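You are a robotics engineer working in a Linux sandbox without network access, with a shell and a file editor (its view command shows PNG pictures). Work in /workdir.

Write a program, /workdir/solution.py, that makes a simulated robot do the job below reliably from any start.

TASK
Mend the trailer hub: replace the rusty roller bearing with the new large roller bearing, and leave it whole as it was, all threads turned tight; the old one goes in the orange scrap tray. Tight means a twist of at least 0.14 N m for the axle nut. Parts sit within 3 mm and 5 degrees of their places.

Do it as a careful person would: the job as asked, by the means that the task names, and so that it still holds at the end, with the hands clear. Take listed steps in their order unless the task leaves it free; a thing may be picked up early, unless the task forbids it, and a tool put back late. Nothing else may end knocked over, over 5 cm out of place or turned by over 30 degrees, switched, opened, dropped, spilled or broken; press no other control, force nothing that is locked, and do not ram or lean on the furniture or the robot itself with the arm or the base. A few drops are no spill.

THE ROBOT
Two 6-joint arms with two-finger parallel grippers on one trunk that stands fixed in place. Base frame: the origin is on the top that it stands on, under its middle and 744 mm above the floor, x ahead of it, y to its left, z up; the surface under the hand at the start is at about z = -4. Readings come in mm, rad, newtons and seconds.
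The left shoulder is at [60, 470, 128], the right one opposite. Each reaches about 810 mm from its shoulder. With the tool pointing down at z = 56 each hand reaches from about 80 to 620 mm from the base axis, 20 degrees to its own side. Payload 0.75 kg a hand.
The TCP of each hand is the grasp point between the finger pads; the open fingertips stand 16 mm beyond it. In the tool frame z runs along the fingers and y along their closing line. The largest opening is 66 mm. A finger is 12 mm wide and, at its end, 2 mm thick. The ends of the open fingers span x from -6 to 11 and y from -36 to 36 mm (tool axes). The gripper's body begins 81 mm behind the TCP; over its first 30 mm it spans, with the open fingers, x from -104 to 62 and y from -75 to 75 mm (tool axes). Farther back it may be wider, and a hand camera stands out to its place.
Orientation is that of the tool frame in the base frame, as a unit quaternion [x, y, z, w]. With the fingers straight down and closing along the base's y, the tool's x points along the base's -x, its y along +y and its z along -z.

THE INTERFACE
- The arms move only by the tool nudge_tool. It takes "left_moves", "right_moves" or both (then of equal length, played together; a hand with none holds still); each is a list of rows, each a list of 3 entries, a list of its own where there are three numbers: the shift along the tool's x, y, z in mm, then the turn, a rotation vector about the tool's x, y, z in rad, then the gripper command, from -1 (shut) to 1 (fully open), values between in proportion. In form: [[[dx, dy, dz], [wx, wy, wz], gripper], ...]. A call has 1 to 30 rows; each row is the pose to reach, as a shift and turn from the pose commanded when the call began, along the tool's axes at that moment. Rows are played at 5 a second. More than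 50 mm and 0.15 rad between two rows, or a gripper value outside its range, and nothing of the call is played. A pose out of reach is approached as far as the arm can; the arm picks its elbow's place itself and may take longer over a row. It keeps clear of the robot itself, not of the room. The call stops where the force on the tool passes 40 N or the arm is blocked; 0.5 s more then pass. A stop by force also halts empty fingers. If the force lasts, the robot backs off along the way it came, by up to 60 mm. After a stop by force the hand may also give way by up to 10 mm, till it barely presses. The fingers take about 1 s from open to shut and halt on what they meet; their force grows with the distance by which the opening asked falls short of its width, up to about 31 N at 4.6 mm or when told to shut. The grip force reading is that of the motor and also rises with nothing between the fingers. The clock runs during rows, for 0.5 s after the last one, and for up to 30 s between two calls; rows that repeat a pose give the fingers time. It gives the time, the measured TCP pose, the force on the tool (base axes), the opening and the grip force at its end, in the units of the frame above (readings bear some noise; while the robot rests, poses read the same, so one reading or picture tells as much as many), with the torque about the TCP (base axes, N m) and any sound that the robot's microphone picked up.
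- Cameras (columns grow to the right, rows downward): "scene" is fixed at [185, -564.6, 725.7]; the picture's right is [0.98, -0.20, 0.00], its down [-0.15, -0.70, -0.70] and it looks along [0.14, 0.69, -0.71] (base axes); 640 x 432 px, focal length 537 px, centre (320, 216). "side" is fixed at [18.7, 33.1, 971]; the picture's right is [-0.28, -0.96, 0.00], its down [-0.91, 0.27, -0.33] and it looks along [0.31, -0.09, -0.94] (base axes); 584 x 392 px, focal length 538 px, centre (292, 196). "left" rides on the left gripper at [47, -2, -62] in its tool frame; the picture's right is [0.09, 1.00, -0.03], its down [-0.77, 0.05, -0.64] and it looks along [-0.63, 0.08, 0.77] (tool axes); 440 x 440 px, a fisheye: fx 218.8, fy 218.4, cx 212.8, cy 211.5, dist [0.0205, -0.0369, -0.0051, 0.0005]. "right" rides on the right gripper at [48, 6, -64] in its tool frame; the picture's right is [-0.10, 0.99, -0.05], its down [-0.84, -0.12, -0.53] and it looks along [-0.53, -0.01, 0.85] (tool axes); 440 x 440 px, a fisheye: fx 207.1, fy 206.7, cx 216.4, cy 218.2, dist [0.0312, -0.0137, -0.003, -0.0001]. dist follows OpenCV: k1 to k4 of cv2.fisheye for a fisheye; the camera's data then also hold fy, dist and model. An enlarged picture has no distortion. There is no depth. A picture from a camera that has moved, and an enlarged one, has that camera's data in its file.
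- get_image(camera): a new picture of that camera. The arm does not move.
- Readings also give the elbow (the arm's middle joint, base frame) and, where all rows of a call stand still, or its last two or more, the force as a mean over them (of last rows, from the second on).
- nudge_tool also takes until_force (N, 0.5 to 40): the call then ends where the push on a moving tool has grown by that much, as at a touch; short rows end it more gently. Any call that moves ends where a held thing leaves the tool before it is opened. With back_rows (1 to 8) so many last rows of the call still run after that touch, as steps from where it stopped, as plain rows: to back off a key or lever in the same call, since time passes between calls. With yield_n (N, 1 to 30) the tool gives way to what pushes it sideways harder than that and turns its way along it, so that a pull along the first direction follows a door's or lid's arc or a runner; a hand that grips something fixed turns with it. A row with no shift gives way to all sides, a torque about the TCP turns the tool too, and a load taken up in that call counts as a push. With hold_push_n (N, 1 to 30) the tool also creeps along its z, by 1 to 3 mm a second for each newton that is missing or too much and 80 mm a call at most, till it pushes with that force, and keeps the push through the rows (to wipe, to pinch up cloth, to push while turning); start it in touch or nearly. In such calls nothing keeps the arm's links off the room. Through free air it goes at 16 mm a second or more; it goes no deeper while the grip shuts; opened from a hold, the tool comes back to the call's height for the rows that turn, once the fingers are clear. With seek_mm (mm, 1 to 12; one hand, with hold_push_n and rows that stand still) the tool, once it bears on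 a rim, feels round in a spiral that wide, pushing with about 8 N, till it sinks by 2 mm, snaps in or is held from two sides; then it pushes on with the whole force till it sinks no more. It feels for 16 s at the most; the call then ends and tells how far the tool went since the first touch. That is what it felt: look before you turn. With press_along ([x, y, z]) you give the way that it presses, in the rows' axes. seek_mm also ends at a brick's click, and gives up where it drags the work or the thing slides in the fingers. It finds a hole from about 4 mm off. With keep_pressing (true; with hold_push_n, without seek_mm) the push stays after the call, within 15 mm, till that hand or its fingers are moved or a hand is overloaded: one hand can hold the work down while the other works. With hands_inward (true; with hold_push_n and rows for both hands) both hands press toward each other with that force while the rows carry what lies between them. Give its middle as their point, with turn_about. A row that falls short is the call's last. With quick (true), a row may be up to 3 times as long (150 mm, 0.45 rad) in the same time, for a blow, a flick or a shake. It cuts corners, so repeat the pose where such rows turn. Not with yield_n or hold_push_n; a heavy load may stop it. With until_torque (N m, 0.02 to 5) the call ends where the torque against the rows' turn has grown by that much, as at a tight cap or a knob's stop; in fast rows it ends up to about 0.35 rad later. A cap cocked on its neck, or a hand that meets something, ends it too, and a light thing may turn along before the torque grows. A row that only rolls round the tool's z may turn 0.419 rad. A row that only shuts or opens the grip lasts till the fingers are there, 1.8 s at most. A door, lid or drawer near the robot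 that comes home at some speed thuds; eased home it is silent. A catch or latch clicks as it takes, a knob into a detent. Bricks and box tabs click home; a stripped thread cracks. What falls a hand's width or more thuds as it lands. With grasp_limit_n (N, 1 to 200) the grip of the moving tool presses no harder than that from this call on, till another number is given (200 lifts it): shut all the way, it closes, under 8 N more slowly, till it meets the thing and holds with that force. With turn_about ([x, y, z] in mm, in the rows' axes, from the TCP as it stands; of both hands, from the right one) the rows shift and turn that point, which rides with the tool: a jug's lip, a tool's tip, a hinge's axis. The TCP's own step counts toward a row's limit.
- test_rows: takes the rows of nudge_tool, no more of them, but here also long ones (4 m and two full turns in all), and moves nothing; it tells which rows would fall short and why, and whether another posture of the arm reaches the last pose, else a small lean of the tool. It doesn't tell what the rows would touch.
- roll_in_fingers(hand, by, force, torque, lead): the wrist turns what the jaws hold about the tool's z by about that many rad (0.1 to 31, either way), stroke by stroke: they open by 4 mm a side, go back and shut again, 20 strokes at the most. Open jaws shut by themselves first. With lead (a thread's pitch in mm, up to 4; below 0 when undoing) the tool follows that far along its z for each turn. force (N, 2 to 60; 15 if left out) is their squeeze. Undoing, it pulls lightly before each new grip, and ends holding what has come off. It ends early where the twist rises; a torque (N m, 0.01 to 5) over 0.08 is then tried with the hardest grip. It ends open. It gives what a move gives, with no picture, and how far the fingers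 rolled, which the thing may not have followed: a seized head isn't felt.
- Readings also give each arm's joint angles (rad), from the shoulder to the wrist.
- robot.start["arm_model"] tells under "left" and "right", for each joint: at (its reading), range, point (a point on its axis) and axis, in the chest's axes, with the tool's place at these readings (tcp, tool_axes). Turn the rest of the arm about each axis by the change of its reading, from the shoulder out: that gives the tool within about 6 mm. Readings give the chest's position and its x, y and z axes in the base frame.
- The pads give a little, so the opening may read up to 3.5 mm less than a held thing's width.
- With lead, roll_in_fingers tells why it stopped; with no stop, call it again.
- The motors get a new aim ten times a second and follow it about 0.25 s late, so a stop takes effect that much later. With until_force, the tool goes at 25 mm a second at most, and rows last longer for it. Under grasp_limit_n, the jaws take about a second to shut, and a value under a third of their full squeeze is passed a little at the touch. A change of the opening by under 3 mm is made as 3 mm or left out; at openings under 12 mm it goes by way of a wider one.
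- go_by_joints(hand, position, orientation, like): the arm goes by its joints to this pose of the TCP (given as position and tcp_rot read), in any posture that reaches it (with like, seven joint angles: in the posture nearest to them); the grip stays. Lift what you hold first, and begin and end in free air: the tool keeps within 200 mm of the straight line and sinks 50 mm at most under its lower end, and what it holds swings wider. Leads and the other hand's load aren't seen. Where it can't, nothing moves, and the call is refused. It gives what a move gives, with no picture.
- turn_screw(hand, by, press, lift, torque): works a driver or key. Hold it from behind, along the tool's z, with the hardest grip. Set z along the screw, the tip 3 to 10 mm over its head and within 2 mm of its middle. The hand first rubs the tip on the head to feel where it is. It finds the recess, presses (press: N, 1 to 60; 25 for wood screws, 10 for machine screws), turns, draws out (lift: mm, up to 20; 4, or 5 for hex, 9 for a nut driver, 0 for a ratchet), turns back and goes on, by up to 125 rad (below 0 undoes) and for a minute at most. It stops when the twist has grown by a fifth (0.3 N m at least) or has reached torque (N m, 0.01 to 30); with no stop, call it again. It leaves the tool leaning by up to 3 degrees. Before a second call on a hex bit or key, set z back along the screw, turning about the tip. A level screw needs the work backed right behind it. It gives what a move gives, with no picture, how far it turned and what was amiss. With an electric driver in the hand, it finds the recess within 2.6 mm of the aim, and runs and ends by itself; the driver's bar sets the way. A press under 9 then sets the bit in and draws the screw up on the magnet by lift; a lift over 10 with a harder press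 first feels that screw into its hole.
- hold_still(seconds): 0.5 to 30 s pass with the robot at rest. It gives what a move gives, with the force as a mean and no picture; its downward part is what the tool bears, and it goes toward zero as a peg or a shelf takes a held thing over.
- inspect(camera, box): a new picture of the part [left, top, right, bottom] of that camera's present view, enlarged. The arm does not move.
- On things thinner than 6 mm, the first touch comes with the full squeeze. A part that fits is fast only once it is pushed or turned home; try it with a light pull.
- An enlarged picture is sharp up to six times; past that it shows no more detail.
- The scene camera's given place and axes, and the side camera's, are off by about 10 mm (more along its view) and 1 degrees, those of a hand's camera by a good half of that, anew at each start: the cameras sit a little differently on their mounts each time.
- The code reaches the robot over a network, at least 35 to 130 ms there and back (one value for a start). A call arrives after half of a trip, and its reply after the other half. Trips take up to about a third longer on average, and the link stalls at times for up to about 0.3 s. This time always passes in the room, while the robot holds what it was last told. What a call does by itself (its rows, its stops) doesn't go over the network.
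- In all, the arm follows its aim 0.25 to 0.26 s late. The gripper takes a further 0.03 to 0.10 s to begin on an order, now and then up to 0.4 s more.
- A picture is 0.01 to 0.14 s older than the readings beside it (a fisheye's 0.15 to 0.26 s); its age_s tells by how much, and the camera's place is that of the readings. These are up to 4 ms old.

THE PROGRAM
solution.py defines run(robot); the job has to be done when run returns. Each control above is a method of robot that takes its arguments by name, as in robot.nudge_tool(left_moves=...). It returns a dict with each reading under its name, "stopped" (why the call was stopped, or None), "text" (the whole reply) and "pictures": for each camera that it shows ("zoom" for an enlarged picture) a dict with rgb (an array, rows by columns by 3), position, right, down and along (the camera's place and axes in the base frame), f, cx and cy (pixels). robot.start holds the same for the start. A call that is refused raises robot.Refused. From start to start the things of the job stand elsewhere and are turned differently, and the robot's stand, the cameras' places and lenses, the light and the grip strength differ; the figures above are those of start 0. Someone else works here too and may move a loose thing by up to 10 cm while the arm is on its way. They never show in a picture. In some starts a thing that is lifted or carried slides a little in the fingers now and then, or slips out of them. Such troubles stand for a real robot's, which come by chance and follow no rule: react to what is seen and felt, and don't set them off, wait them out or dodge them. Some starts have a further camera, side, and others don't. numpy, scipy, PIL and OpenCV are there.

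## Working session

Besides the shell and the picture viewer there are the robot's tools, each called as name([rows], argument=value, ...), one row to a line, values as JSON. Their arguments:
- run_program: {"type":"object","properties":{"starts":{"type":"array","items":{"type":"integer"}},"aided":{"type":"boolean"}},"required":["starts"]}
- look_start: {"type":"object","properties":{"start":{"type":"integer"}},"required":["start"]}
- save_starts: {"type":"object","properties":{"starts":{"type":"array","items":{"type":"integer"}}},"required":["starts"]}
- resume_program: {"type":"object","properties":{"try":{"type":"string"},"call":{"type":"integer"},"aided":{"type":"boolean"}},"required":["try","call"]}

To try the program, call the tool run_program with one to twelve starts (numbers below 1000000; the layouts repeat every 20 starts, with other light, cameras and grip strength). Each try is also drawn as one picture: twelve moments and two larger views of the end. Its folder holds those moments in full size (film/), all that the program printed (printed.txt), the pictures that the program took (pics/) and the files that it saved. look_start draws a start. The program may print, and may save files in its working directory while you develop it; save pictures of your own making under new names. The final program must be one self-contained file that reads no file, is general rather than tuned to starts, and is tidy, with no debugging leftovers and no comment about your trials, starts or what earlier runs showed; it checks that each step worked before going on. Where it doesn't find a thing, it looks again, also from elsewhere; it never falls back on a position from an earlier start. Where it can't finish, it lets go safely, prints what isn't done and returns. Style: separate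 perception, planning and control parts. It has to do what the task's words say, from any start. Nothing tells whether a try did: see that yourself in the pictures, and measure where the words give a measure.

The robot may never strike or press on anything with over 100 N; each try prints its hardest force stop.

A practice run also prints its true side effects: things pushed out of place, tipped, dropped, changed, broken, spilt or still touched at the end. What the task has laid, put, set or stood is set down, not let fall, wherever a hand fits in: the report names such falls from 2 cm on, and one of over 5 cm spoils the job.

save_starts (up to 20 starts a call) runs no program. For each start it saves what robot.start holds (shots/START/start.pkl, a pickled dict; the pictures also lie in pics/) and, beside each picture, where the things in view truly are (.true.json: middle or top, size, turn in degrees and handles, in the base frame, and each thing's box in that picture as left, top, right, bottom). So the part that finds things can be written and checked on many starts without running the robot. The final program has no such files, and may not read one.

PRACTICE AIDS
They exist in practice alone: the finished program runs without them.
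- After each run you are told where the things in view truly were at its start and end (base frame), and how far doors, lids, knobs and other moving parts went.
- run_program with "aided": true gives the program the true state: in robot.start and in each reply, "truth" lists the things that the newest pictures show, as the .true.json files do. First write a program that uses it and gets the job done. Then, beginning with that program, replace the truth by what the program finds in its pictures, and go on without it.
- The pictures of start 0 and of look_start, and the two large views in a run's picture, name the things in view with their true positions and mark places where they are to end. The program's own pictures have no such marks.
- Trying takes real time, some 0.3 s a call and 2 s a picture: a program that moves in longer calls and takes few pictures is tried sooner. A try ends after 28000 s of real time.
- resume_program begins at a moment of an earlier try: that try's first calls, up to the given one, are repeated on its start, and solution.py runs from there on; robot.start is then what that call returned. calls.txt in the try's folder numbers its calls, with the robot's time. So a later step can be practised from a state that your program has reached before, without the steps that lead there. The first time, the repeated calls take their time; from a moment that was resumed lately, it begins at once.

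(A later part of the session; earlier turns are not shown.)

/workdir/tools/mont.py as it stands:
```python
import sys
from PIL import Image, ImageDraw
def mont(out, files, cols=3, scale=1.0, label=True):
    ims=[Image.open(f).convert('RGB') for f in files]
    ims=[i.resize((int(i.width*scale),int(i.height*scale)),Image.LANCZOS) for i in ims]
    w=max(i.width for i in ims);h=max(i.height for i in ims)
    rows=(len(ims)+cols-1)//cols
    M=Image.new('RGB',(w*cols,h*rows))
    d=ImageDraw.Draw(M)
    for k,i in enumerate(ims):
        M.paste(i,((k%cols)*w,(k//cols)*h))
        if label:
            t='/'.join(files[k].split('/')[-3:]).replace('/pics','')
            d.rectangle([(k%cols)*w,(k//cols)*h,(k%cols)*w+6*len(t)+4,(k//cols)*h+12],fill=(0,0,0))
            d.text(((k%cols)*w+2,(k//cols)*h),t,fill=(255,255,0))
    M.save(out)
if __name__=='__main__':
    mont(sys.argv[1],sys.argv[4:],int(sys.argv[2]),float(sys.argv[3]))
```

run_program(starts=[0], aided=true)

```text
start 0: the program ran to its end; ended at 87 s after 107 calls; force stops 0; side effects: none; picture: runs/003_start0/film.png
truly, at the start (base frame, mm): large roller bearing middle [280.0, -205.0, 4.0], turned 168.0 degrees; trailer hub middle [348.0, -7.0, 67.0], turned -84.0 degrees; dust cap middle [348.0, -7.0, 114.0], turned -84.0 degrees; scrap top [368.0, 259.0, 0.0], turned -74.0 degrees; orange scrap tray middle [368.0, 259.0, 10.0], turned -74.0 degrees; trailer hub leaflet middle [585.0, 35.0, 127.0], turned -82.0 degrees; orange blade fuse middle [319.0, -362.0, 19.0], turned -135.0 degrees; green blade fuse middle [349.0, -392.0, 19.0], turned -135.0 degrees; green blade fuse middle [278.0, -404.0, 19.0], turned -135.0 degrees; yellow blade fuse middle [308.0, -434.0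, 19.0], turned -135.0 degrees; orange blade fuse middle [379.0, -421.0, 19.0], turned -135.0 degrees; fuse stand middle [343.0, -428.0, 5.0], turned -135.0 degrees
truly, at the end (base frame, mm): large roller bearing middle [280.0, -205.0, 4.0], turned 168.0 degrees; trailer hub middle [348.0, -7.0, 67.0], turned -84.0 degrees; dust cap middle [348.0, -7.0, 114.0], turned -84.0 degrees; scrap top [368.0, 259.0, 0.0], turned -74.0 degrees; trailer hub leaflet middle [585.0, 35.0, 127.0], turned -82.0 degrees; orange scrap tray middle [368.0, 259.0, 10.0], turned -74.0 degrees; orange blade fuse middle [319.0, -362.0, 19.0], turned -135.0 degrees; green blade fuse middle [349.0, -392.0, 19.0], turned -135.0 degrees; green blade fuse middle [278.0, -404.0, 19.0], turned -135.0 degrees; orange blade fuse middle [379.0, -421.0, 19.0], turned -135.0 degrees
, -3.9, -0.6] T=[0.13, -0.06, 0.02] w=66.0 gf=0.0 stop=None pics=[]
[82] to [348.  73. 180.] t=68.3 p=[348.   -1.1 194.9] tilt=[ 1.6  -1.03  0.11] F=[-1.5, -2.1, 0.2] T=[0.15, -0.03, 0.03] w=66.0 gf=0.1 stop=None pics=[]
[84] to [ 248. -157.  180.] t=70.6 p=[ 248.1 -156.2  172.3] tilt=[-1.03  0.34 -0.11] F=[3.0, 4.9, 1.5] T=[-0.13, 0.06, 0.05] w=66.0 gf=0.1 stop=None pics=[]
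[85] to [ 248. -157.  180.] t=71.5 p=[ 246.6 -157.7  178.8] tilt=[ 0.   -0.23 -0.11] F=[2.8, 2.7, -0.8] T=[0.07, -0.05, 0.0] w=66.0 gf=0.2 stop=None pics=[]
[87] to [ 248. -157.   80.] t=73.0 p=[ 248.6 -154.    93.6] tilt=[ 1.38 -0.92 -0.11] F=[1.0, 0.5, 1.5] T=[-0.12, 0.02, -0.01] w=66.0 gf=0.0 stop=None pics=[]
[88] to [ 248. -157.   80.] t=73.8 p=[ 248.1 -157.1   79.6] tilt=[ 0.34 -0.11  0.  ] F=[0.8, 0.5, 1.5] T=[-0.16, 0.07, 0.0] w=66.0 gf=0.0 stop=None pics=[]
[90] to [198.  -7.  80.] t=75.7 p=[198.3 -10.2  74. ] tilt=[-0.46  0.34  0.  ] F=[-1.3, -7.8, -1.3] T=[0.15, -0.01, -0.01] w=66.0 gf=0.0 stop=None pics=[]
[91] to [198.  -7.  80.] t=76.5 p=[197.7  -6.9  78.7] tilt=[-0.57  0.23  0.  ] F=[-2.0, -6.4, -1.6] T=[0.19, -0.04, -0.04] w=66.0 gf=0.0 stop=None pics=[]
[93] to [228. 113.  80.] t=78.2 p=[225.   92.3  80. ] tilt=[-0.11  0.   -0.11] F=[-0.3, -3.3, 0.7] T=[0.1, -0.04, 0.0] w=66.0 gf=0.0 stop=None pics=[]
[94] to [228. 113.  80.] t=78.9 p=[225.   92.4  80.1] tilt=[-0.11  0.   -0.11] F=[-0.1, -2.2, 1.1] T=[0.13, -0.05, -0.01] w=66.0 gf=0.0 stop=None pics=[]
[96] to [228. 113. 200.] t=79.8 p=[224.6  92.3  83.4] tilt=[ 0.11  0.   -0.11] F=[-0.8, -2.1, 1.0] T=[0.12, -0.05, 0.03] w=66.0 gf=0.0 stop=None pics=[]
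[97] to [228. 113. 200.] t=80.6 p=[224.3  92.   84.8] tilt=[ 0.11 -0.11 -0.11] F=[0.0, -0.7, 0.8] T=[0.11, -0.04, 0.03] w=66.0 gf=0.0 stop=None pics=[]
[99] to [348.  -7. 200.] t=82.8 p=[345.8  -6.9 179.5] tilt=[-1.49  1.15  0.11] F=[1.4, 1.2, -1.0] T=[0.14, -0.11, -0.03] w=66.0 gf=0.0 stop=None pics=[]
[100] to [348.  -7. 200.] t=83.6 p=[345.5  -8.  181.5] tilt=[-1.49  1.15  0.11] F=[-0.6, -0.5, -2.6] T=[0.14, -0.16, -0.04] w=66.0 gf=0.0 stop=None pics=[]
[102] grip 40 t=84.7 p=[345.9  -8.  179.8] tilt=[-1.49  1.15  0.11] F=[4.4, 8.2, 1.8] T=[-0.14, 0.04, -0.07] w=40.0 gf=0.1 stop=None pics=[]
[104] grip 20 t=85.8 p=[345.7  -8.2 179.4] tilt=[-1.49  1.15  0.11] F=[5.0, 8.8, 2.5] T=[-0.14, 0.06, -0.01] w=20.0 gf=0.1 stop=None pics=[]
[106] grip 0 t=87.0 p=[345.6  -8.4 180. ] tilt=[-1.37  1.03  0.11] F=[5.2, 7.6, 1.7] T=[-0.15, 0.04, -0.02] w=0.0 gf=24.6 stop=None pics=[]
```

```bash
cd /workdir; ls runs/003_start0; head -c 16000 runs/003_start0/printed.txt | sed 's/ stop=None pics=\[\]//; s/w=66.0 gf=0..//' | cut -c1-420
```

```text
calls.txt
film
film.png
log.pkl
pics
printed.txt
solution.py
[1] to [250 330 283] t=1.8 p=[253.2 327.9 281.9] tilt=[-0.11  0.    0.11] F=[2.9, -2.2, 2.4] T=[-0.06, -0.1, 0.03] 
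t: 1.8
left_position: [253.2, 327.9, 281.9]
left_tcp_rot: [-0.001, 1.0, -0.001, 0.0]
left_wrist_force: [2.9, -2.2, 2.4]
left_torque: [-0.06, -0.1, 0.03]
left_gripper_width: 66.0
left_gripper_force: 0.0
left_joint angles: [0.632, -0.379, 0.0, 1.773, 0.002, 1.749, 0.634]
left_elbow: [15.1, 502.9, 429.0]
right_position: [275.1, -92.9, 281.6]
right_tcp_rot: [0.0, 1.0, -0.005, -0.003]
right_wrist_force: [-0.9, -3.8, -2.9]
right_torque: [0.15, -0.07, 0.0]
right_gripper_width: 66.0
right_gripper_force: 0.0
right_joint angles: [1.052, 0.314, 0.0, 0.965, 0.0, 1.874, 1.052]
right_elbow: [134.0, -340.2, 394.8]
left joints allow a turn about the tool's z of: [3.665, -2.443]
chest position: [0.1, -0.1, 128.0]
chest axes: [[1.0, 0.0, 0.0], [0.0, 1.0, 0.0], [0.0, 0.0, 1.0]]
dict_keys(['stopped', 'text', 't', 'left_position', 'left_tcp_rot', 'left_wrist_force', 'left_torque', 'left_gripper_width', 'left_gripper_force', 'left_joint angles', 'left_elbow', 'right_position', 'right_tcp_rot', 'right_wrist_force', 'right_torque', 'right_gripper_width', 'right_gripper_force', 'right_joint angles', 'right_elbow', "left joints allow a turn about the tool's z of", 'chest position', 'chest axes', '
[2] to [348.  -7. 230.] t=3.2 p=[326.9 -28.6 243.6] tilt=[-0.23  0.11  0.  ] F=[-0.3, 0.7, 0.8] T=[-0.03, 0.04, -0.02] 
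[3] to [348.  -7. 230.] t=4.0 p=[329.  -25.9 235.1] tilt=[-0.69  0.46 -0.11] F=[1.3, 3.3, 0.7] T=[-0.16, 0.05, -0.07] 
[4] to [348.  -7. 230.] t=4.8 p=[329.5 -26.2 235.1] tilt=[-0.69  0.46 -0.11] F=[-0.5, -0.9, -1.0] T=[-0.02, -0.02, -0.02] 
[5] to [348.  -7. 230.] t=5.6 p=[330.3 -27.1 242.9] tilt=[ 0.34 -0.23 -0.11] F=[-2.1, -3.2, -1.1] T=[0.14, -0.11, -0.07] 
taken dict_keys(['stopped', 'text', 'taken', 'truth', 'pictures'])
0.50 times; it has an f, cx and cy of its own {'position': array([281. , -21.3, 307. ]), 'right': array([0.11, 0.99, 0.06]), 'down': array([ 0.84, -0.12,  0.53]), 'along': array([ 0.54, -0.01, -0.84]), 'f': 102.6, 'cx': 219.8, 'cy': 219.8, 'age_s': 0.213}
1.62 times; it has an f, cx and cy of its own {'position': array([281. , -21.3, 307. ]), 'right': array([0.11, 0.99, 0.06]), 'down': array([ 0.84, -0.12,  0.53]), 'along': array([ 0.54, -0.01, -0.84]), 'f': 335.9, 'cx': 210.9, 'cy': 215.3, 'age_s': 0.226}
1.30 times; it has an f, cx and cy of its own {'position': array([281. , -21.3, 307. ]), 'right': array([0.11, 0.99, 0.06]), 'down': array([ 0.84, -0.12,  0.53]), 'along': array([ 0.54, -0.01, -0.84]), 'f': 270.2, 'cx': 210.2, 'cy': 369.7, 'age_s': 0.196}
4.64 times; it has an f, cx and cy of its own {'position': array([281. , -21.2, 307. ]), 'right': array([0.11, 0.99, 0.06]), 'down': array([ 0.84, -0.12,  0.53]), 'along': array([ 0.54, -0.01, -0.84]), 'f': 960.5, 'cx': 610.3, 'cy': 263.9, 'age_s': 0.21}
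4.56 times; it has an f, cx and cy of its own {'position': array([281. , -21.3, 307. ]), 'right': array([0.11, 0.99, 0.06]), 'down': array([ 0.84, -0.12,  0.53]), 'along': array([ 0.54, -0.01, -0.84]), 'f': 944.5, 'cx': -154.9, 'cy': 368.9, 'age_s': 0.223}
[12] step [1. 0. 0.] t=6.8 p=[330.4 -27.1 242.9] tilt=[ 0.46 -0.23 -0.11] F=[-2.4, -3.1, -1.0] T=[0.13, -0.11, -0.01] 
[13] step [1. 0. 0.] t=7.6 p=[331.4 -26.8 241.4] tilt=[ 0.34 -0.23 -0.11] F=[-0.9, -2.0, 0.1] T=[0.12, -0.09, -0.04] 
[14] step [1. 0. 0.] t=8.4 p=[332.7 -27.  241.1] tilt=[ 0.46 -0.23 -0.11] F=[-1.8, -2.1, 0.7] T=[0.17, -0.07, -0.02] 
[15] step [1. 0. 0.] t=9.2 p=[334.  -27.3 240.8] tilt=[ 0.46 -0.23 -0.11] F=[-1.3, -0.9, 0.4] T=[0.09, -0.12, -0.05] 
[16] step [1. 0. 0.] t=10.0 p=[334.1 -27.4 240.8] tilt=[ 0.46 -0.23 -0.11] F=[-0.3, 0.8, 0.1] T=[-0.1, 0.12, 0.03] 
[17] step [1. 0. 0.] t=10.8 p=[335.2 -26.6 236.7] tilt=[ 0.11 -0.11  0.  ] F=[0.5, 0.1, 0.8] T=[-0.12, 0.13, 0.01] 
[18] step [1. 0. 0.] t=11.5 p=[335.2 -26.6 236.6] tilt=[ 0.11 -0.11  0.  ] F=[-0.3, 0.1, 0.5] T=[-0.11, 0.13, 0.02] 
[19] step [1. 0. 0.] t=12.3 p=[336.2 -26.1 231.7] tilt=[-0.34  0.23  0.  ] F=[0.2, 0.9, -0.3] T=[-0.13, 0.11, 0.03] 
[20] step [-1.  0.  0.] t=13.1 p=[336.3 -26.4 232.9] tilt=[-0.34  0.11  0.  ] F=[-0.9, -1.6, -0.7] T=[0.15, -0.1, -0.01] 
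[21] step [-1.  0.  0.] t=13.9 p=[336.2 -26.4 228.2] tilt=[-0.92  0.46  0.  ] F=[-0.1, 1.7, -1.2] T=[-0.15, 0.08, -0.01] 
[22] step [-1.  0.  0.] t=14.8 p=[336.7 -25.8 222.2] tilt=[-1.26  0.8   0.  ] F=[4.5, 6.4, 0.7] T=[-0.07, 0.07, -0.01] 
[23] step [-1.  0.  0.] t=15.7 p=[335.9 -26.4 221.6] tilt=[-1.49  0.92  0.  ] F=[4.6, 6.3, 2.3] T=[-0.14, 0.02, -0.04] 
[24] step [-1.  0.  0.] t=16.5 p=[334.5 -26.1 221.2] tilt=[-1.49  0.92  0.  ] F=[5.1, 8.9, 2.1] T=[-0.11, 0.07, -0.01] 
[25] step [-1.  0.  0.] t=17.3 p=[333.9 -26.3 221.6] tilt=[-1.49  0.92  0.  ] F=[6.0, 8.3, 3.1] T=[-0.16, 0.07, 0.0] 
[26] step [-1.  0.  0.] t=18.1 p=[333.4 -25.9 221.5] tilt=[-1.49  0.92  0.  ] F=[4.3, 7.1, 1.1] T=[-0.09, -0.01, 0.06] 
[27] step [-1.  0.  0.] t=18.9 p=[332.1 -26.7 222.2] tilt=[-1.49  0.92  0.  ] F=[6.0, 8.8, 3.6] T=[-0.13, 0.07, 0.0] 
[28] step [0. 1. 0.] t=19.7 p=[331.1 -25.9 222.3] tilt=[-1.49  0.92  0.  ] F=[1.0, 1.2, -1.8] T=[-0.02, 0.0, -0.01] 
[29] step [0. 1. 0.] t=20.5 p=[331.3 -25.8 224.1] tilt=[-1.26  0.69  0.  ] F=[-1.0, -0.9, -3.1] T=[0.08, -0.06, -0.02] 
[30] step [0. 1. 0.] t=21.3 p=[331.1 -25.8 234.4] tilt=[-0.23  0.11  0.  ] F=[-2.9, -5.6, -3.0] T=[0.17, -0.1, 0.01] 
[31] step [0. 1. 0.] t=22.1 p=[330.3 -25.8 240.7] tilt=[ 0.34 -0.34  0.  ] F=[-2.8, -4.8, -2.3] T=[0.15, -0.12, 0.0] 
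[32] step [0. 1. 0.] t=22.8 p=[329.9 -24.6 240.4] tilt=[ 0.46 -0.34  0.  ] F=[-2.4, -3.7, -1.4] T=[0.1, -0.12, 0.0] 
[33] step [0. 1. 0.] t=23.6 p=[329.5 -24.3 240.4] tilt=[ 0.46 -0.34  0.  ] F=[-1.9, -2.9, -1.0] T=[0.17, -0.07, 0.02] 
[34] step [0. 1. 0.] t=24.5 p=[329.2 -23.6 239.3] tilt=[ 0.34 -0.34  0.  ] F=[-2.0, -3.4, -0.8] T=[0.15, -0.11, 0.01] 
[35] step [0. 1. 0.] t=25.2 p=[328.9 -23.5 239.8] tilt=[ 0.46 -0.34  0.  ] F=[-1.6, -2.2, 0.3] T=[0.14, -0.1, -0.01] 
[36] step [ 0. -1.  0.] t=26.3 p=[329.8 -21.3 224. ] tilt=[-1.15  0.69  0.  ] F=[1.6, 3.5, 0.3] T=[-0.11, 0.04, 0.05] 
[37] step [ 0. -1.  0.] t=27.1 p=[329.9 -21.7 220.6] tilt=[-1.49  0.8   0.  ] F=[4.1, 7.5, 1.8] T=[-0.17, 0.07, 0.01] 
[38] step [ 0. -1.  0.] t=28.0 p=[329.5 -22.2 220.6] tilt=[-1.49  0.8   0.  ] F=[5.5, 7.3, 1.9] T=[-0.17, 0.12, 0.01] 
[39] step [ 0. -1.  0.] t=28.8 p=[329.2 -23.7 221.3] tilt=[-1.49  0.8  -0.11] F=[5.4, 9.2, 4.2] T=[-0.12, 0.08, -0.03] 
[40] step [ 0. -1.  0.] t=29.5 p=[329.1 -24.9 222. ] tilt=[-1.49  0.8  -0.11] F=[4.9, 9.9, 3.6] T=[-0.19, 0.06, -0.04] 
[41] step [ 0. -1.  0.] t=30.3 p=[328.8 -26.1 220.9] tilt=[-1.49  0.8  -0.11] F=[5.4, 10.0, 3.8] T=[-0.16, 0.08, -0.02] 
[42] step [ 0. -1.  0.] t=31.1 p=[328.9 -26.2 220.8] tilt=[-1.49  0.92 -0.11] F=[3.8, 7.6, 1.4] T=[-0.04, 0.01, 0.0] 
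[43] step [ 0. -1.  0.] t=31.9 p=[328.5 -27.5 221.9] tilt=[-1.38  0.8  -0.11] F=[6.3, 10.2, 3.7] T=[-0.14, 0.04, 0.01] 
[44] step [0. 0. 1.] t=32.7 p=[328.6 -27.5 222. ] tilt=[-1.49  0.8  -0.11] F=[1.7, 3.7, -0.9] T=[0.04, -0.07, 0.0] 
[45] step [0. 0. 1.] t=33.5 p=[328.6 -27.5 222. ] tilt=[-1.49  0.8  -0.11] F=[3.1, 3.9, -0.9] T=[0.03, -0.08, -0.01] 
[46] step [0. 0. 1.] t=34.2 p=[328.7 -27.9 223.9] tilt=[-1.38  0.8  -0.11] F=[-0.8, -1.3, -3.2] T=[0.15, -0.08, -0.03] 
[47] step [0. 0. 1.] t=35.0 p=[328.6 -28.1 223.9] tilt=[-1.38  0.8  -0.11] F=[-0.7, -0.3, -3.1] T=[0.14, -0.12, -0.02] 
[48] step [0. 0. 1.] t=35.8 p=[328.2 -28.5 232.6] tilt=[-0.69  0.34 -0.11] F=[-1.8, -3.9, -5.0] T=[0.11, -0.11, 0.0] 
[49] step [0. 0. 1.] t=36.6 p=[328.1 -28.8 232.8] tilt=[-0.8   0.46 -0.11] F=[-2.4, -3.6, -2.8] T=[0.12, -0.1, 0.02] 
[50] step [0. 0. 1.] t=37.5 p=[327.8 -29.3 235.1] tilt=[-0.69  0.46 -0.11] F=[-0.7, -1.7, -3.4] T=[0.1, -0.09, -0.04] 
[51] step [0. 0. 1.] t=38.2 p=[327.5 -29.7 237.6] tilt=[-0.57  0.34 -0.11] F=[-2.7, -4.0, -3.3] T=[0.12, -0.09, -0.06] 
[52] step [ 0.  0. -1.] t=39.0 p=[327.8 -29.7 239.9] tilt=[-0.34  0.11 -0.11] F=[-2.7, -5.4, -3.7] T=[0.11, -0.13, 0.01] 
[53] step [ 0.  0. -1.] t=39.8 p=[328.2 -29.7 237.5] tilt=[-0.46  0.23 -0.11] F=[2.4, 5.1, 3.5] T=[-0.13, 0.1, -0.01] 
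[54] step [ 0.  0. -1.] t=40.6 p=[328.  -29.5 236.7] tilt=[-0.57  0.34 -0.11] F=[3.1, 5.8, 3.1] T=[-0.1, 0.05, 0.02] 
[55] step [ 0.  0. -1.] t=41.4 p=[328.5 -28.9 229.2] tilt=[-1.15  0.57 -0.11] F=[5.2, 8.3, 4.7] T=[-0.11, 0.05, -0.03] 
[56] step [ 0.  0. -1.] t=42.1 p=[328.6 -28.3 228.3] tilt=[-1.03  0.57 -0.11] F=[4.6, 8.7, 5.0] T=[-0.16, 0.08, -0.02] 
[57] step [ 0.  0. -1.] t=42.9 p=[328.7 -28.  227.1] tilt=[-1.15  0.57 -0.11] F=[5.2, 8.8, 3.9] T=[-0.12, 0.01, -0.02] 
[58] step [ 0.  0. -1.] t=43.7 p=[329.1 -27.7 225. ] tilt=[-1.26  0.69 -0.11] F=[5.7, 8.4, 4.6] T=[-0.16, 0.06, -0.01] 
[59] step [ 0.  0. -1.] t=44.5 p=[328.8 -28.2 222.2] tilt=[-1.49  0.8  -0.11] F=[6.7, 10.4, 3.6] T=[-0.14, 0.05, -0.03] 
[60] to [348.  -7. 280.] t=45.4 p=[329. -28. 249.] tilt=[ 0.92 -0.57 -0.11] F=[-1.8, -2.4, -1.1] T=[0.12, -0.07, -0.02] 
[61] to [348.  -7. 280.] t=46.1 p=[328.7 -28.5 248. ] tilt=[ 0.57 -0.34 -0.11] F=[-1.1, -2.0, 0.0] T=[0.13, -0.09, 0.0] 
[63] to [348.  -7. 180.] t=47.4 p=[346.4  -8.5 180.3] tilt=[-0.46  0.34 -0.11] F=[-5.9, -7.7, -3.0] T=[-0.16, 0.06, -0.03] 
[64] to [348.  -7. 180.] t=48.2 p=[349.4  -5.6 177.8] tilt=[0.34 0.   0.34] F=[1.0, 2.9, 1.8] T=[-0.16, 0.09, 0.01] 
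[66] to [348.  -7. 180.] t=50.0 p=[350.   -7.9 170. ] tilt=[-0.7   0.47 39.52] F=[5.3, 8.0, 3.9] T=[-0.08, 0.13, 0.02] 
[67] to [348.  -7. 180.] t=50.8 p=[348.7  -8.  179.3] tilt=[-0.23  0.23 40.13] F=[-2.7, -4.7, -3.8] T=[0.12, -0.11, 0.01] 
[69] to [348.  -7. 180.] t=53.8 p=[348.2  -6.5 183. ] tilt=[  0.35  -0.12 -39.26] F=[2.0, 4.2, 0.2] T=[-0.13, 0.02, 0.01] 
[70] to [348.  -7. 180.] t=54.6 p=[347.6  -6.6 180.6] tilt=[  0.     0.12 -40.35] F=[4.4, 6.6, 3.0] T=[-0.14, 0.07, 0.01] 
[72] to [348.  -7. 180.] t=58.9 p=[348.3  -7.1 169.3] tilt=[-0.37  0.75 79.45] F=[7.1, 10.3, 3.0] T=[-0.15, 0.04, -0.02] 
[73] to [348.  -7. 180.] t=59.6 p=[347.7  -7.2 181.6] tilt=[ 0.12  0.12 80.34] F=[-1.4, -2.1, -4.4] T=[0.1, -0.12, -0.03] 
[75] to [288.  -7. 180.] t=62.7 p=[288.5  -6.2 180. ] tilt=[-0.11 -0.34  0.23] F=[5.2, 9.9, 2.5] T=[-0.19, 0.1, 0.02] 
[76] to [288.  -7. 180.] t=63.5 p=[288.1  -6.9 180.2] tilt=[ 0.   -0.34 -0.23] F=[5.2, 10.2, 2.6] T=[-0.18, 0.04, 0.01] 
[78] to [348. -87. 180.] t=65.0 p=[346.8 -86.  180.5] tilt=[0.11 0.69 0.11] F=[6.1, 6.8, 2.0] T=[-0.14, 0.05, 0.03] 
[79] to [348. -87. 180.] t=65.8 p=[347.1 -86.9 179.9] tilt=[0.23 0.46 0.11] F=[5.3, 7.2, 0.6] T=[-0.11, 0.13, 0.02] 
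[81] to [348.  73. 180.] t=67.6 p=[348.4  -1.5 198.5] tilt=[ 2.06 -1.15  0.11] F=[-1.8, -3.9, -0.6] T=[0.13, -0.06, 0.02] 
[82] to [348.  73. 180.] t=68.3 p=[348.   -1.1 194.9] tilt=[ 1.6  -1.03  0.11] F=[-1.5, -2.1, 0.2] T=[0.15, -0.03, 0.03] 
[84] to [ 248. -157.  180.] t=70.6 p=[ 248.1 -156.2  172.3] tilt=[-1.03  0.34 -0.11] F=[3.0, 4.9, 1.5] T=[-0.13, 0.06, 0.05] 
[85] to [ 248. -157.  180.] t=71.5 p=[ 246.6 -157.7  178.8] tilt=[ 0.   -0.23 -0.11] F=[2.8, 2.7, -0.8] T=[0.07, -0.05, 0.0] 
[87] to [ 248. -157.   80.] t=73.0 p=[ 248.6 -154.    93.6] tilt=[ 1.38 -0.92 -0.11] F=[1.0, 0.5, 1.5] T=[-0.12, 0.02, -0.01] 
[88] to [ 248. -157.   80.] t=73.8 p=[ 248.1 -157.1   79.6] tilt=[ 0.34 -0.11  0.  ] F=[0.8, 0.5, 1.5] T=[-0.16, 0.07, 0.0] 
[90] to [198.  -7.  80.] t=75.7 p=[198.3 -10.2  74. ] tilt=[-0.46  0.34  0.  ] F=[-1.3, -7.8, -1.3] T=[0.15, -0.01, -0.01] 
[91] to [198.  -7.  80.] t=76.5 p=[197.7  -6.9  78.7] tilt=[-0.57  0.23  0.  ] F=[-2.0, -6.4, -1.6] T=[0.19, -0.04, -0.04] 
[93] to [228. 113.  80.] t=78.2 p=[225.   92.3  80. ] tilt=[-0.11  0.   -0.11] F=[-0.3, -3.3, 0.7] T=[0.1, -0.04, 0.0] 
[94] to [228. 113.  80.] t=78.9 p=[225.   92.4  80.1] tilt=[-0.11  0.   -0.11] F=[-0.1, -2.2, 1.1] T=[0.13, -0.05, -0.01] 
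[96] to [228. 113. 200.] t=79.8 p=[224.6  92.3  83.4] tilt=[ 0.11  0.   -0.11] F=[-0.8, -2.1, 1.0] T=[0.12, -0.05, 0.03] 
[97] to [228. 113. 200.] t=80.6 p=[224.3  92.   84.8] tilt=[ 0.11 -0.11 -0.11] F=[0.0, -0.7, 0.8] T=[0.11, -0.04, 0.03] 
[99] to [348.  -7. 200.] t=82.8 p=[345.8  -6.9 179.5] tilt=[-1.49  1.15  0.11] F=[1.4, 1.2, -1.0] T=[0.14, -0.11, -0.03] 
[100] to [348.  -7. 200.] t=83.6 p=[345.5  -8.  181.5] tilt=[-1.49  1.15  0.11] F=[-0.6, -0.5, -2.6] T=[0.14, -0.16, -0.04] 
[102] grip 40 t=84.7 p=[345.9  -8.  179.8] tilt=[-1.49  1.15  0.11] F=[4.4, 8.2, 1.8] T=[-0.14, 0.04, -0.07] w=40.0 gf=0.1
[104] grip 20 t=85.8 p=[345.7  -8.2 179.4] tilt=[-1.49  1.15  0.11] F=[5.0, 8.8, 2.5] T=[-0.14, 0.06, -0.01] w=20.0 gf=0.1
[106] grip 0 t=87.0 p=[345.6  -8.4 180. ] tilt=[-1.37  1.03  0.11] F=[5.2, 7.6, 1.7] T=[-0.15, 0.04, -0.02] w=0.0 gf=24.6
```

```bash
cd /workdir && ls runs/003_start0/pics/*.png | xargs -n1 basename | tr '\n' ' '; python3 tools/mont.py view/a.png 4 1 $(ls runs/003_start0/pics/*.png | grep -v 000_ | sed -n '1p;3p;5,6p;8,12p;15,18p;21,23p')
```

```text
000_left.png 000_right.png 000_scene.png 000_side.png 007_right.png 008_zoom.png 009_zoom.png 010_zoom.png 011_zoom.png 012_zoom.png 070_right.png 073_right.png 077_right.png 080_right.png 084_right.png 087_right.png 091_right.png 094_right.png 098_right.png 101_right.png 105_right.png 108_right.png 111_right.png 115_right.png 117_zoom.png 119_zoom.png 121_zoom.png 
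```

View /workdir/view/a.png

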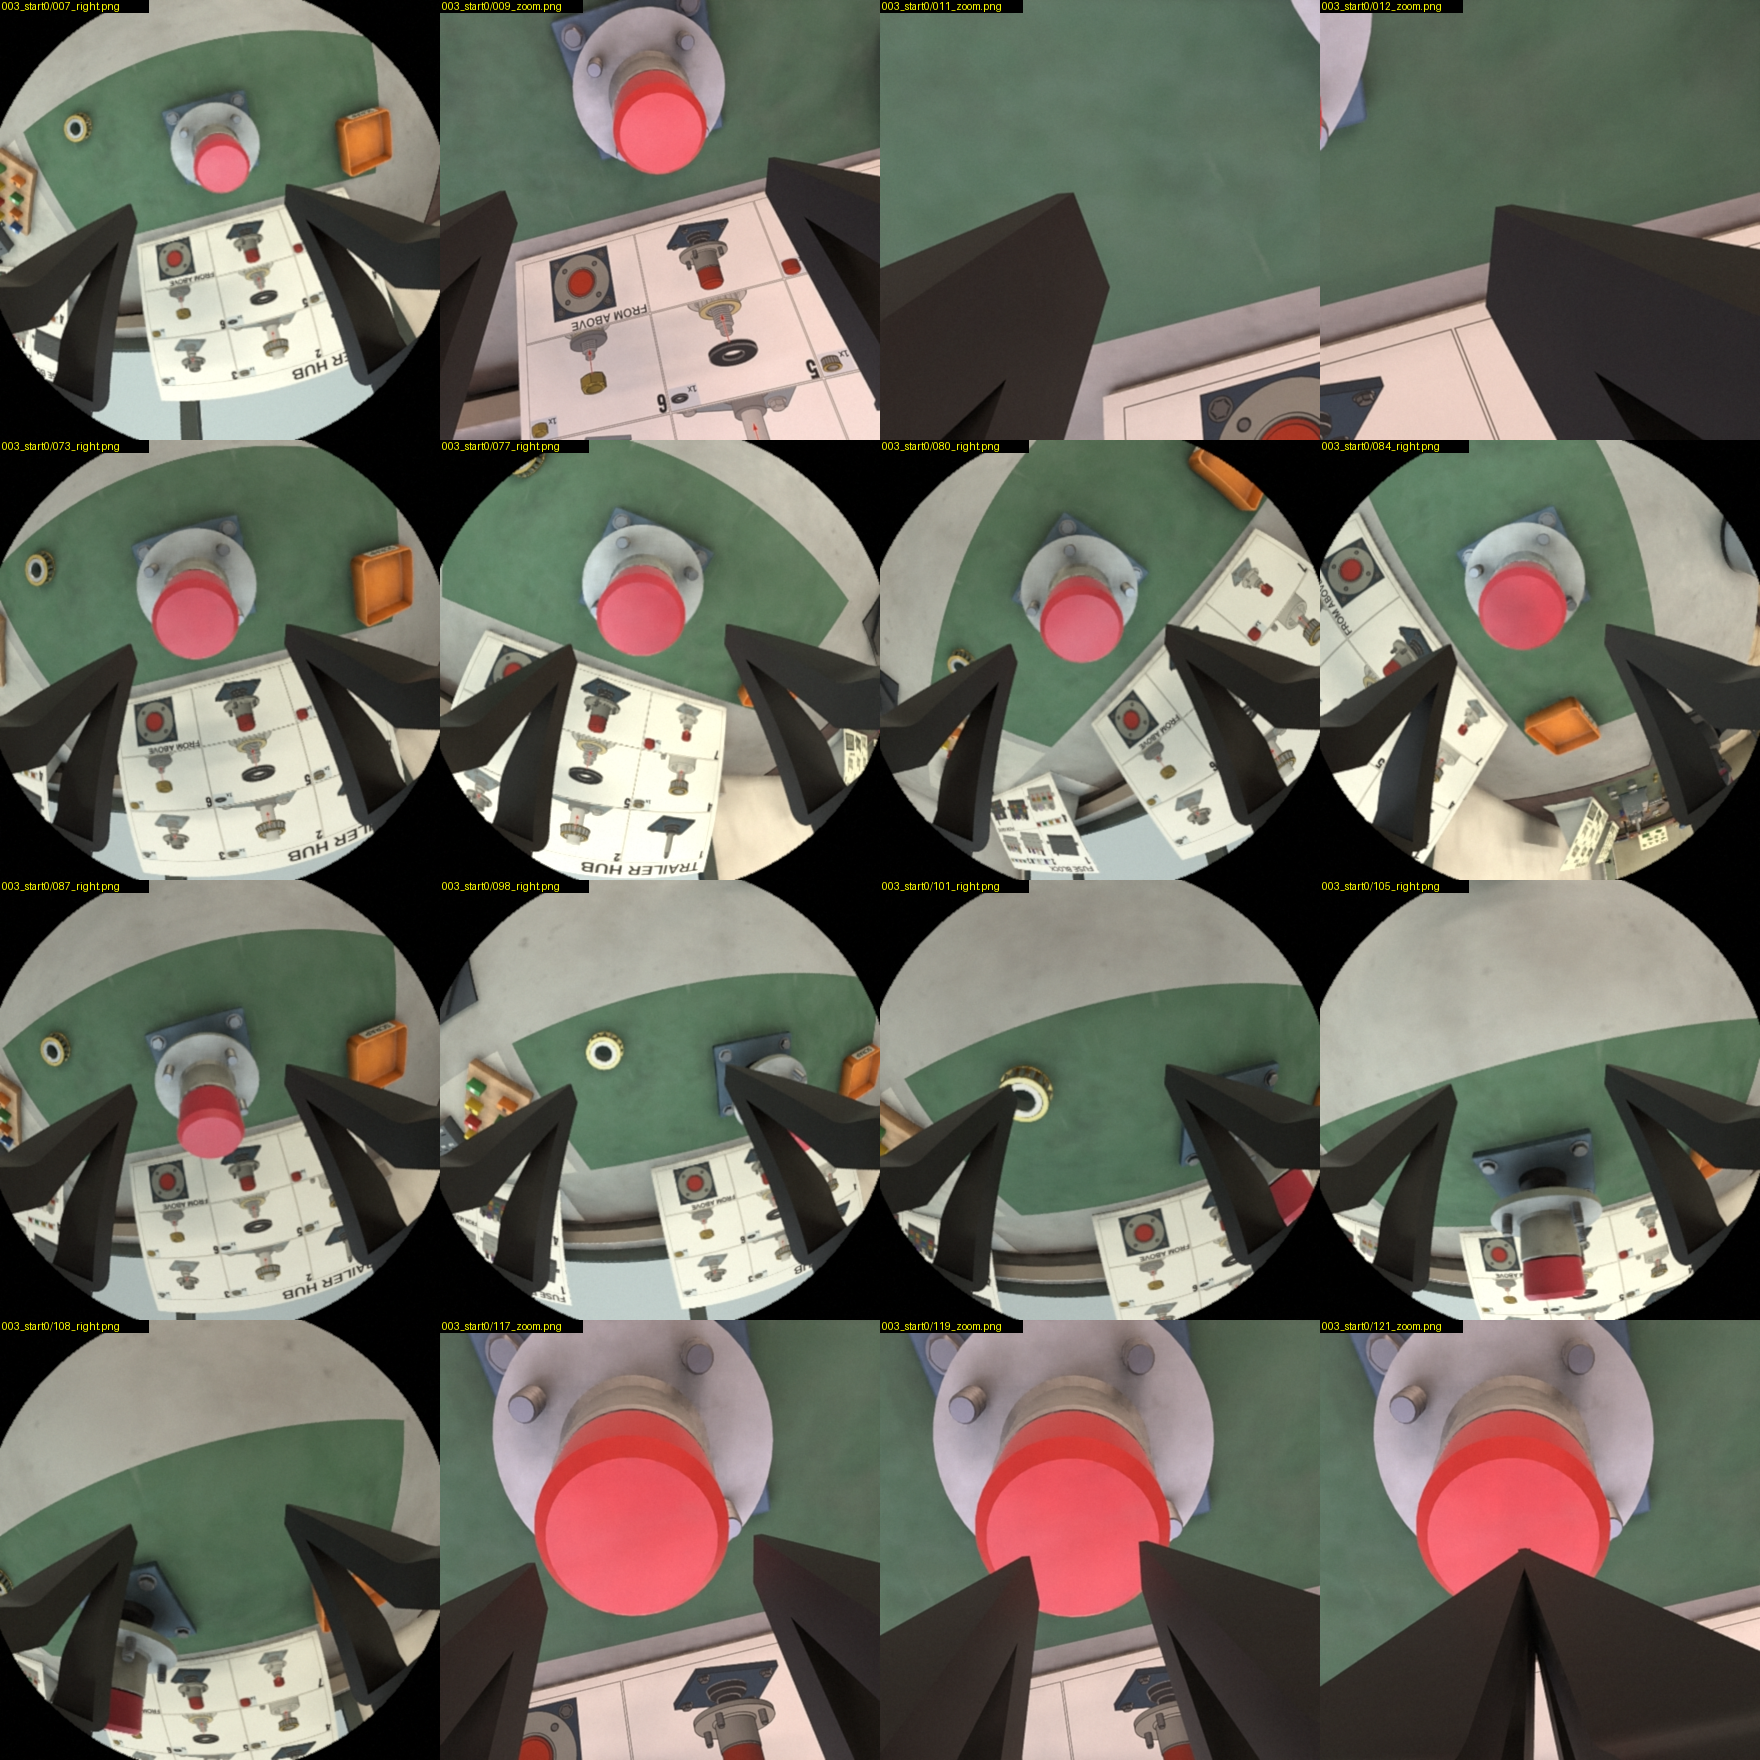

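```bash
cd /workdir && cat > tools/kin0.py <<'EOF'
import pickle,numpy as np,cv2,scipy
from scipy.spatial.transform import Rotation as Rot
from scipy.optimize import least_squares
np.set_printoptions(precision=2,suppress=True,linewidth=200)
print(cv2.__version__,scipy.__version__,np.__version__)
start,log=pickle.load(open('runs/003_start0/log.pkl','rb'))
for s in range(10):
  st=pickle.load(open(f'shots/{s}/start.pkl','rb'))
  for h in ('left','right'):
    m=st['arm_model'][h]
    P=np.array(m['point']);A=np.array(m['axis']);q=np.array(m['at']);tcp=np.array(m['tcp']);T=np.array(m['tool_axes']).T
    # to zero
    P=P.copy();A=A.copy()
    for j in range(6,-1,-1):
        if j==2: continue
        R=Rot.from_rotvec(-A[j]/np.linalg.norm(A[j])*q[j]).as_matrix()
        P[j+1:]=(P[j+1:]-P[j])@R.T+P[j];A[j+1:]=A[j+1:]@R.T;tcp=R@(tcp-P[j])+P[j];T=R@T
    if s<1: print(h,'\n',np.c_[P,A],'\n',tcp,'\n',T)
    else: print(s,h,P[3],P[5],tcp)
m=start['arm_model']['right']
def fk(q):
    P=np.array(m['point']);A=np.array(m['axis']);dq=np.array(q)-m['at'];tcp=np.array(m['tcp']);T=np.array(m['tool_axes']).T
    for j in range(6,-1,-1):
        if j==2: continue
        R=Rot.from_rotvec(A[j]/np.linalg.norm(A[j])*dq[j]).as_matrix()
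        tcp=R@(tcp-P[j])+P[j];T=R@T
    return tcp+[0,0,128],T
for name,kw,r,l in log:
    if name=='get_image':
        p,T=fk(l['right_joint angles'])
        print(np.array(l['right_position']),p-l['right_position'],np.degrees(Rot.from_matrix(T@Rot.from_quat(l['right_tcp_rot']).as_matrix().T).as_rotvec()),np.array(l['right_joint angles']))
# fingertip
z=[(r['pictures']['zoom'],l) for n,kw,r,l in log if n=='inspect']
obs=[(3,(6,-33,16),(193.5,193)),(3,(-6,-33,16),(229,287.5)),(4,(6,33,16),(175.5,207)),(4,(-6,33,16),(166,305)),
 (5,(6,-20,16),(94,243)),(5,(-6,-20,16),(107.5,288)),(5,(6,20,16),(314,215)),(5,(-6,20,16),(313.5,262)),(7,(6,0,16),(205,229))]
def res(x):
    out=[]
    for k,X,uv in obs:
        p,l=z[k];Rt=Rot.from_quat(l['right_tcp_rot']).as_matrix()
        c=Rt.T@(p['position']-l['right_position'])+x[:3];Rc=Rt.T@np.c_[p['right'],p['down'],p['along']]
        v=Rc.T@(np.array(X)-c);out+=[p['f']*v[0]/v[2]+p['cx']-uv[0],p['f']*v[1]/v[2]+p['cy']-uv[1]]
    return np.array(out)
o=least_squares(res,np.zeros(3));print(o.x,o.fun,res(np.zeros(3)))
EOF
python3 tools/kin0.py
```

```text
4.12.0 1.16.1 2.3.5
left 
 [[ 60.   470.   -48.     0.     0.    -1.  ]
 [ 60.   470.     0.    -0.     1.     0.  ]
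 [ 60.   470.     0.     0.     0.     0.  ]
 [119.56 470.02 300.    -0.     1.    -0.  ]
 [119.48 470.03 500.02   0.     0.    -1.  ]
 [119.49 469.96 600.02  -0.     1.    -0.  ]
 [119.55 470.02 704.83   0.    -0.    -1.  ]] 
 [119.43 469.99 799.83] 
 [[ 1.  0. -0.]
 [-0.  1.  0.]
 [ 0. -0.  1.]]
right 
 [[  60.   -470.    -48.      0.      0.      1.  ]
 [  60.   -470.      0.     -0.      1.      0.  ]
 [  60.   -470.      0.      0.      0.      0.  ]
 [ 119.57 -469.99  300.04   -0.      1.     -0.  ]
 [ 119.56 -469.96  500.      0.     -0.      1.  ]
 [ 119.62 -470.04  600.01   -0.      1.      0.  ]
 [ 119.65 -470.    704.72    0.     -0.      1.  ]] 
 [ 119.59 -470.    799.72] 
 [[ 1. -0. -0.]
 [ 0.  1. -0.]
 [ 0.  0.  1.]]
1 left [119.55 470.03 300.01] [119.47 469.98 599.95] [119.35 470.07 799.67]
1 right [ 119.57 -470.01  300.02] [ 119.47 -469.96  600.03] [ 119.36 -470.11  799.86]
2 left [119.59 470.   300.06] [119.58 470.02 600.02] [119.51 470.   799.74]
2 right [ 119.55 -469.98  300.04] [ 119.53 -470.02  600.04] [ 119.44 -469.94  799.75]
3 left [119.52 469.99 300.09] [119.54 469.95 600.05] [119.47 470.05 799.76]
3 right [ 119.57 -470.02  300.01] [ 119.47 -470.02  599.95] [ 119.35 -470.06  799.77]
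4 left [119.54 470.02 300.06] [119.58 470.03 600.05] [119.51 469.97 799.77]
4 right [ 119.53 -469.95  300.01] [ 119.5  -470.02  600.03] [ 119.43 -470.01  799.74]
5 left [119.6  470.   300.07] [119.64 469.99 600.03] [119.57 470.03 799.74]
5 right [ 119.58 -470.02  300.08] [ 119.68 -469.98  600.05] [ 119.65 -470.01  799.77]
6 left [119.57 469.99 300.04] [119.55 470.05 600.05] [119.52 470.02 799.86]
6 right [ 119.5  -470.    300.07] [ 119.49 -470.    600.11] [ 119.54 -469.96  799.93]
7 left [119.5  469.98 300.07] [119.55 469.97 600.06] [119.48 470.01 799.78]
7 right [ 119.59 -470.02  300.  ] [ 119.58 -469.99  599.95] [ 119.44 -470.04  799.66]
8 left [119.6  470.01 300.05] [119.59 470.05 599.99] [119.57 469.97 799.7 ]
8 right [ 119.59 -469.99  300.06] [ 119.69 -469.98  599.97] [ 119.59 -470.01  799.69]
9 left [119.48 470.   300.04] [119.5  470.02 600.16] [119.51 469.95 799.97]
9 right [ 119.51 -470.03  300.01] [ 119.48 -469.97  600.03] [ 119.36 -469.92  799.74]
[330.3 -27.1 242.9] [-0.    0.08  0.13] [ 0.02 -0.04 -0.04] [1.02 0.8  0.   0.25 0.   2.08 1.02]
[328.7 -28.5 248. ] [-0.27  0.4  -0.04] [ 0.04 -0.08  0.01] [1.02 0.8  0.   0.24 0.   2.09 1.03]
[349.4  -5.6 177.8] [ 0.11 -0.38 -0.54] [-0.13  0.01 -0.05] [1.01 0.81 0.   0.46 0.   1.86 1.01]
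[348.7  -8.  179.3] [0.19 0.02 0.02] [ 0.06 -0.01 -0.01] [1.01 0.82 0.   0.45 0.   1.88 0.31]
[347.6  -6.6 180.6] [ 0.31 -0.26  0.38] [ 0.01 -0.07 -0.17] [1.01 0.81 0.   0.45 0.   1.88 1.72]
[347.7  -7.2 181.6] [-0.02  0.16 -0.28] [ 0.02 -0.03  0.03] [ 1.01  0.82  0.    0.45  0.    1.88 -0.39]
[288.1  -6.9 180.2] [ 0.08  0.01 -0.11] [-0.05  0.    0.04] [ 1.11  0.6   0.    0.85 -0.01  1.7   1.12]
[347.1 -86.9 179.9] [ 0.32 -0.37  0.25] [ 0.01 -0.04  0.02] [0.92 0.43 0.   1.13 0.01 1.58 0.92]
[348.   -1.1 194.9] [ 0.48 -0.33 -0.37] [-0.11  0.07 -0.1 ] [1.02 0.9  0.   0.23 0.   1.98 1.02]
[ 246.6 -157.7  178.8] [-0.18  0.42  0.57] [ 0.04 -0.04  0.1 ] [ 1.03  0.03  0.    1.7  -0.    1.41  1.03]
[ 248.1 -157.1   79.6] [-0.03 -0.55 -0.05] [-0.07  0.02  0.02] [1.03 0.13 0.   1.92 0.   1.09 1.03]
[197.7  -6.9  78.7] [-0.44  0.41  0.55] [ 0.05 -0.12  0.07] [1.28 0.5  0.   1.35 0.   1.3  1.28]
[225.   92.4  80.1] [-0.19  0.4   0.34] [ 0.14 -0.06 -0.04] [1.29 1.1  0.   0.23 0.   1.81 1.29]
[224.3  92.   84.8] [0.34 0.21 0.58] [ 0.08  0.01 -0.04] [1.29 1.1  0.   0.21 0.   1.82 1.29]
[345.5  -8.  181.5] [ 0.2  -0.03 -0.16] [-0.06 -0.05  0.03] [1.02 0.9  0.   0.29 0.   1.99 1.01]
[-8.24 -2.84  3.42] [ -2.14 -10.81   5.27   7.71  -1.2   -6.87  -1.94  13.36   0.6   -5.51   2.6    4.25  -1.01  -3.5   -0.47   6.34  -1.09  -4.68] [  8.79  53.15  12.28  59.04 -50.12  63.6  -46.87  70.29   0.08  25.79   0.95  29.41 -19.09  30.02 -17.36  33.39 -10.35  27.78]
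```

```bash
cd /workdir && cat > tools/vis.py <<'EOF'
import numpy as np, cv2, pickle
from scipy.spatial.transform import Rotation as Rot
from scipy.optimize import least_squares
np.set_printoptions(precision=2,suppress=True,linewidth=200)
class Cam:
    def __init__(s,p):
        s.rgb=p['rgb'];s.c=np.array(p['position'],float)
        R=np.c_[p['right'],p['down'],p['along']];u,_,v=np.linalg.svd(R);s.R=u@v
        s.f=np.array([p['f'],p.get('fy',p['f'])]);s.pp=np.array([p['cx'],p['cy']])-0.5;s.dist=p.get('dist')
    def proj_cam(s,v):
        if s.dist is None: return v[...,:2]/v[...,2:]*s.f+s.pp
        r=np.linalg.norm(v[...,:2],axis=-1)+1e-12;t=np.arctan2(r,v[...,2]);k=s.dist
        td=t*(1+k[0]*t**2+k[1]*t**4+k[2]*t**6+k[3]*t**8)
        return v[...,:2]*(td/r)[...,None]*s.f+s.pp
    def proj(s,X,R=None,c=None):
        return s.proj_cam((np.asarray(X,float)-(s.c if c is None else c))@(s.R if R is None else R))
    def ray_cam(s,uv):
        m=(np.asarray(uv,float)-s.pp)/s.f
        if s.dist is None: v=np.concatenate([m,np.ones_like(m[...,:1])],-1);return v/np.linalg.norm(v,axis=-1,keepdims=True)
        td=np.linalg.norm(m,axis=-1)+1e-12;t=td.copy();k=s.dist
        for i in range(10): t=td/(1+k[0]*t**2+k[1]*t**4+k[2]*t**6+k[3]*t**8)
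        return np.concatenate([m*(np.sin(t)/td)[...,None],np.cos(t)[...,None]],-1)
    def ray(s,uv): return s.ray_cam(uv)@s.R.T
def load(run,name='log.pkl'):
    start,log=pickle.load(open(f'{run}/{name}','rb'))
    V=[]
    for n,kw,r,l in log:
        if n in('get_image','inspect'):
            c=Cam(list(r['pictures'].values())[0]);c.l=l;c.name=kw['camera'];c.zoom=n=='inspect';c.truth=r.get('truth')
            if c.name in('left','right'):
                c.Rt=Rot.from_quat(l[c.name+'_tcp_rot']).as_matrix();c.pt=np.array(l[c.name+'_position']);c.q=np.array(l[c.name+'_joint angles']);c.w=l[c.name+'_gripper_width']
            V.append(c)
    return start,log,V
EOF
cat > tools/sfm0.py <<'EOF'
import sys;sys.path.insert(0,'tools')
from vis import *
start,log,V=load('runs/003_start0')
V=[v for v in V if not v.zoom]
# rectify each view onto a virtual camera of fixed orientation, and match
Rv=V[0].R
sift=cv2.SIFT_create(contrastThreshold=0.015)
N=1100;f=420
g=np.stack(np.meshgrid(np.arange(N),np.arange(N)),-1).astype(float)
def vray(uv):
    m=(uv-N/2)/f;r=np.linalg.norm(m,axis=-1)+1e-9;t=2*np.arctan(r/2)
    return np.concatenate([m*(np.sin(t)/r)[...,None],np.cos(t)[...,None]],-1)@Rv.T
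D=vray(g)
dark=np.max([v.rgb.max(2) for v in V],0)<95
dark=cv2.dilate(dark.astype(np.uint8),np.ones((11,11)))
for v in V:
    uv=v.proj_cam(D@v.R).astype(np.float32)
    im=cv2.remap(cv2.cvtColor(v.rgb,cv2.COLOR_RGB2GRAY),uv[...,0],uv[...,1],cv2.INTER_CUBIC)
    m=cv2.remap(1-dark,uv[...,0],uv[...,1],cv2.INTER_NEAREST)*((D@v.R)[...,2]>0.4)
    k,v.des=sift.detectAndCompute(im,m.astype(np.uint8))
    v.uv=v.proj_cam(vray(np.array([p.pt for p in k])-0.25)@v.R)
bf=cv2.BFMatcher();par={}
def find(a):
    while par.setdefault(a,a)!=a: a=par[a]
    return a
for i,a in enumerate(V):
    for j,b in enumerate(V[:i]):
        M=[(m.queryIdx,m.trainIdx) for m,n in bf.knnMatch(a.des,b.des,2) if m.distance<0.7*n.distance]
        if len(M)<12: continue
        M=np.array(M);ra=a.ray_cam(a.uv[M[:,0]]);rb=b.ray_cam(b.uv[M[:,1]])
        E,ok=cv2.findEssentialMat(ra[:,:2]/ra[:,2:],rb[:,:2]/rb[:,2:],np.eye(3),cv2.RANSAC,0.999,0.004)
        for p,q in M[ok.ravel()>0]: par[find((i,p))]=find((j,q))
tr={}
for a in list(par): tr.setdefault(find(a),[]).append(a)
tr=[t for t in tr.values() if len(t)>=4 and len({i for i,_ in t})==len(t)]
print(len(tr),'tracks',np.bincount([i for t in tr for i,_ in t]))
ci=np.array([i for t in tr for i,_ in t]);pi=np.array([k for k,t in enumerate(tr) for _ in t]);rc=np.array([V[i].ray_cam(V[i].uv[p]) for t in tr for i,p in t])
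def tri(Rs,cs,w):
    d=np.einsum('nij,nj->ni',Rs[ci],rc);P=(np.eye(3)-d[:,:,None]*d[:,None,:])*w[:,None,None]
    A=np.zeros((len(tr),3,3));b=np.zeros((len(tr),3));np.add.at(A,pi,P);np.add.at(b,pi,np.einsum('nij,nj->ni',P,cs[ci]))
    X=np.linalg.solve(A+1e-9*np.eye(3),b[...,None])[...,0]
    e=X[pi]-cs[ci];e/=np.linalg.norm(e,axis=1,keepdims=True)
    return X,(e-d)*207
R0=np.array([v.R for v in V]);c0=np.array([v.c for v in V])
def poses(x):
    x=x.reshape(-1,6);return Rot.from_rotvec(np.radians(x[:,:3])).as_matrix()@R0,c0+x[:,3:]
w=np.ones(len(ci));x=np.zeros(6*len(V))
for s in (10,4,2,1,0.5,0.5):
    o=least_squares(lambda x:np.r_[(tri(*poses(x),w)[1]*np.sqrt(w)[:,None]).ravel(),(x.reshape(-1,6)*[.1,.1,.1,.05,.05,.05]).ravel()],x);x=o.x
    X,e=tri(*poses(x),w);e=np.linalg.norm(e,axis=1);w=1/(1+(e/s)**2)**2+1e-6;print(np.median(e))
Rs,cs=poses(x)
pickle.dump((Rs,cs,X),open('view/sfm0.pkl','wb'))
for v,xx in zip(V,x.reshape(-1,6)): print(v.pt,v.q,xx)
EOF
python3 tools/sfm0.py
```

```text
Still running in the background as job /tmp/bash_jobs.1000/a61744017c83 (pid 1134).
```

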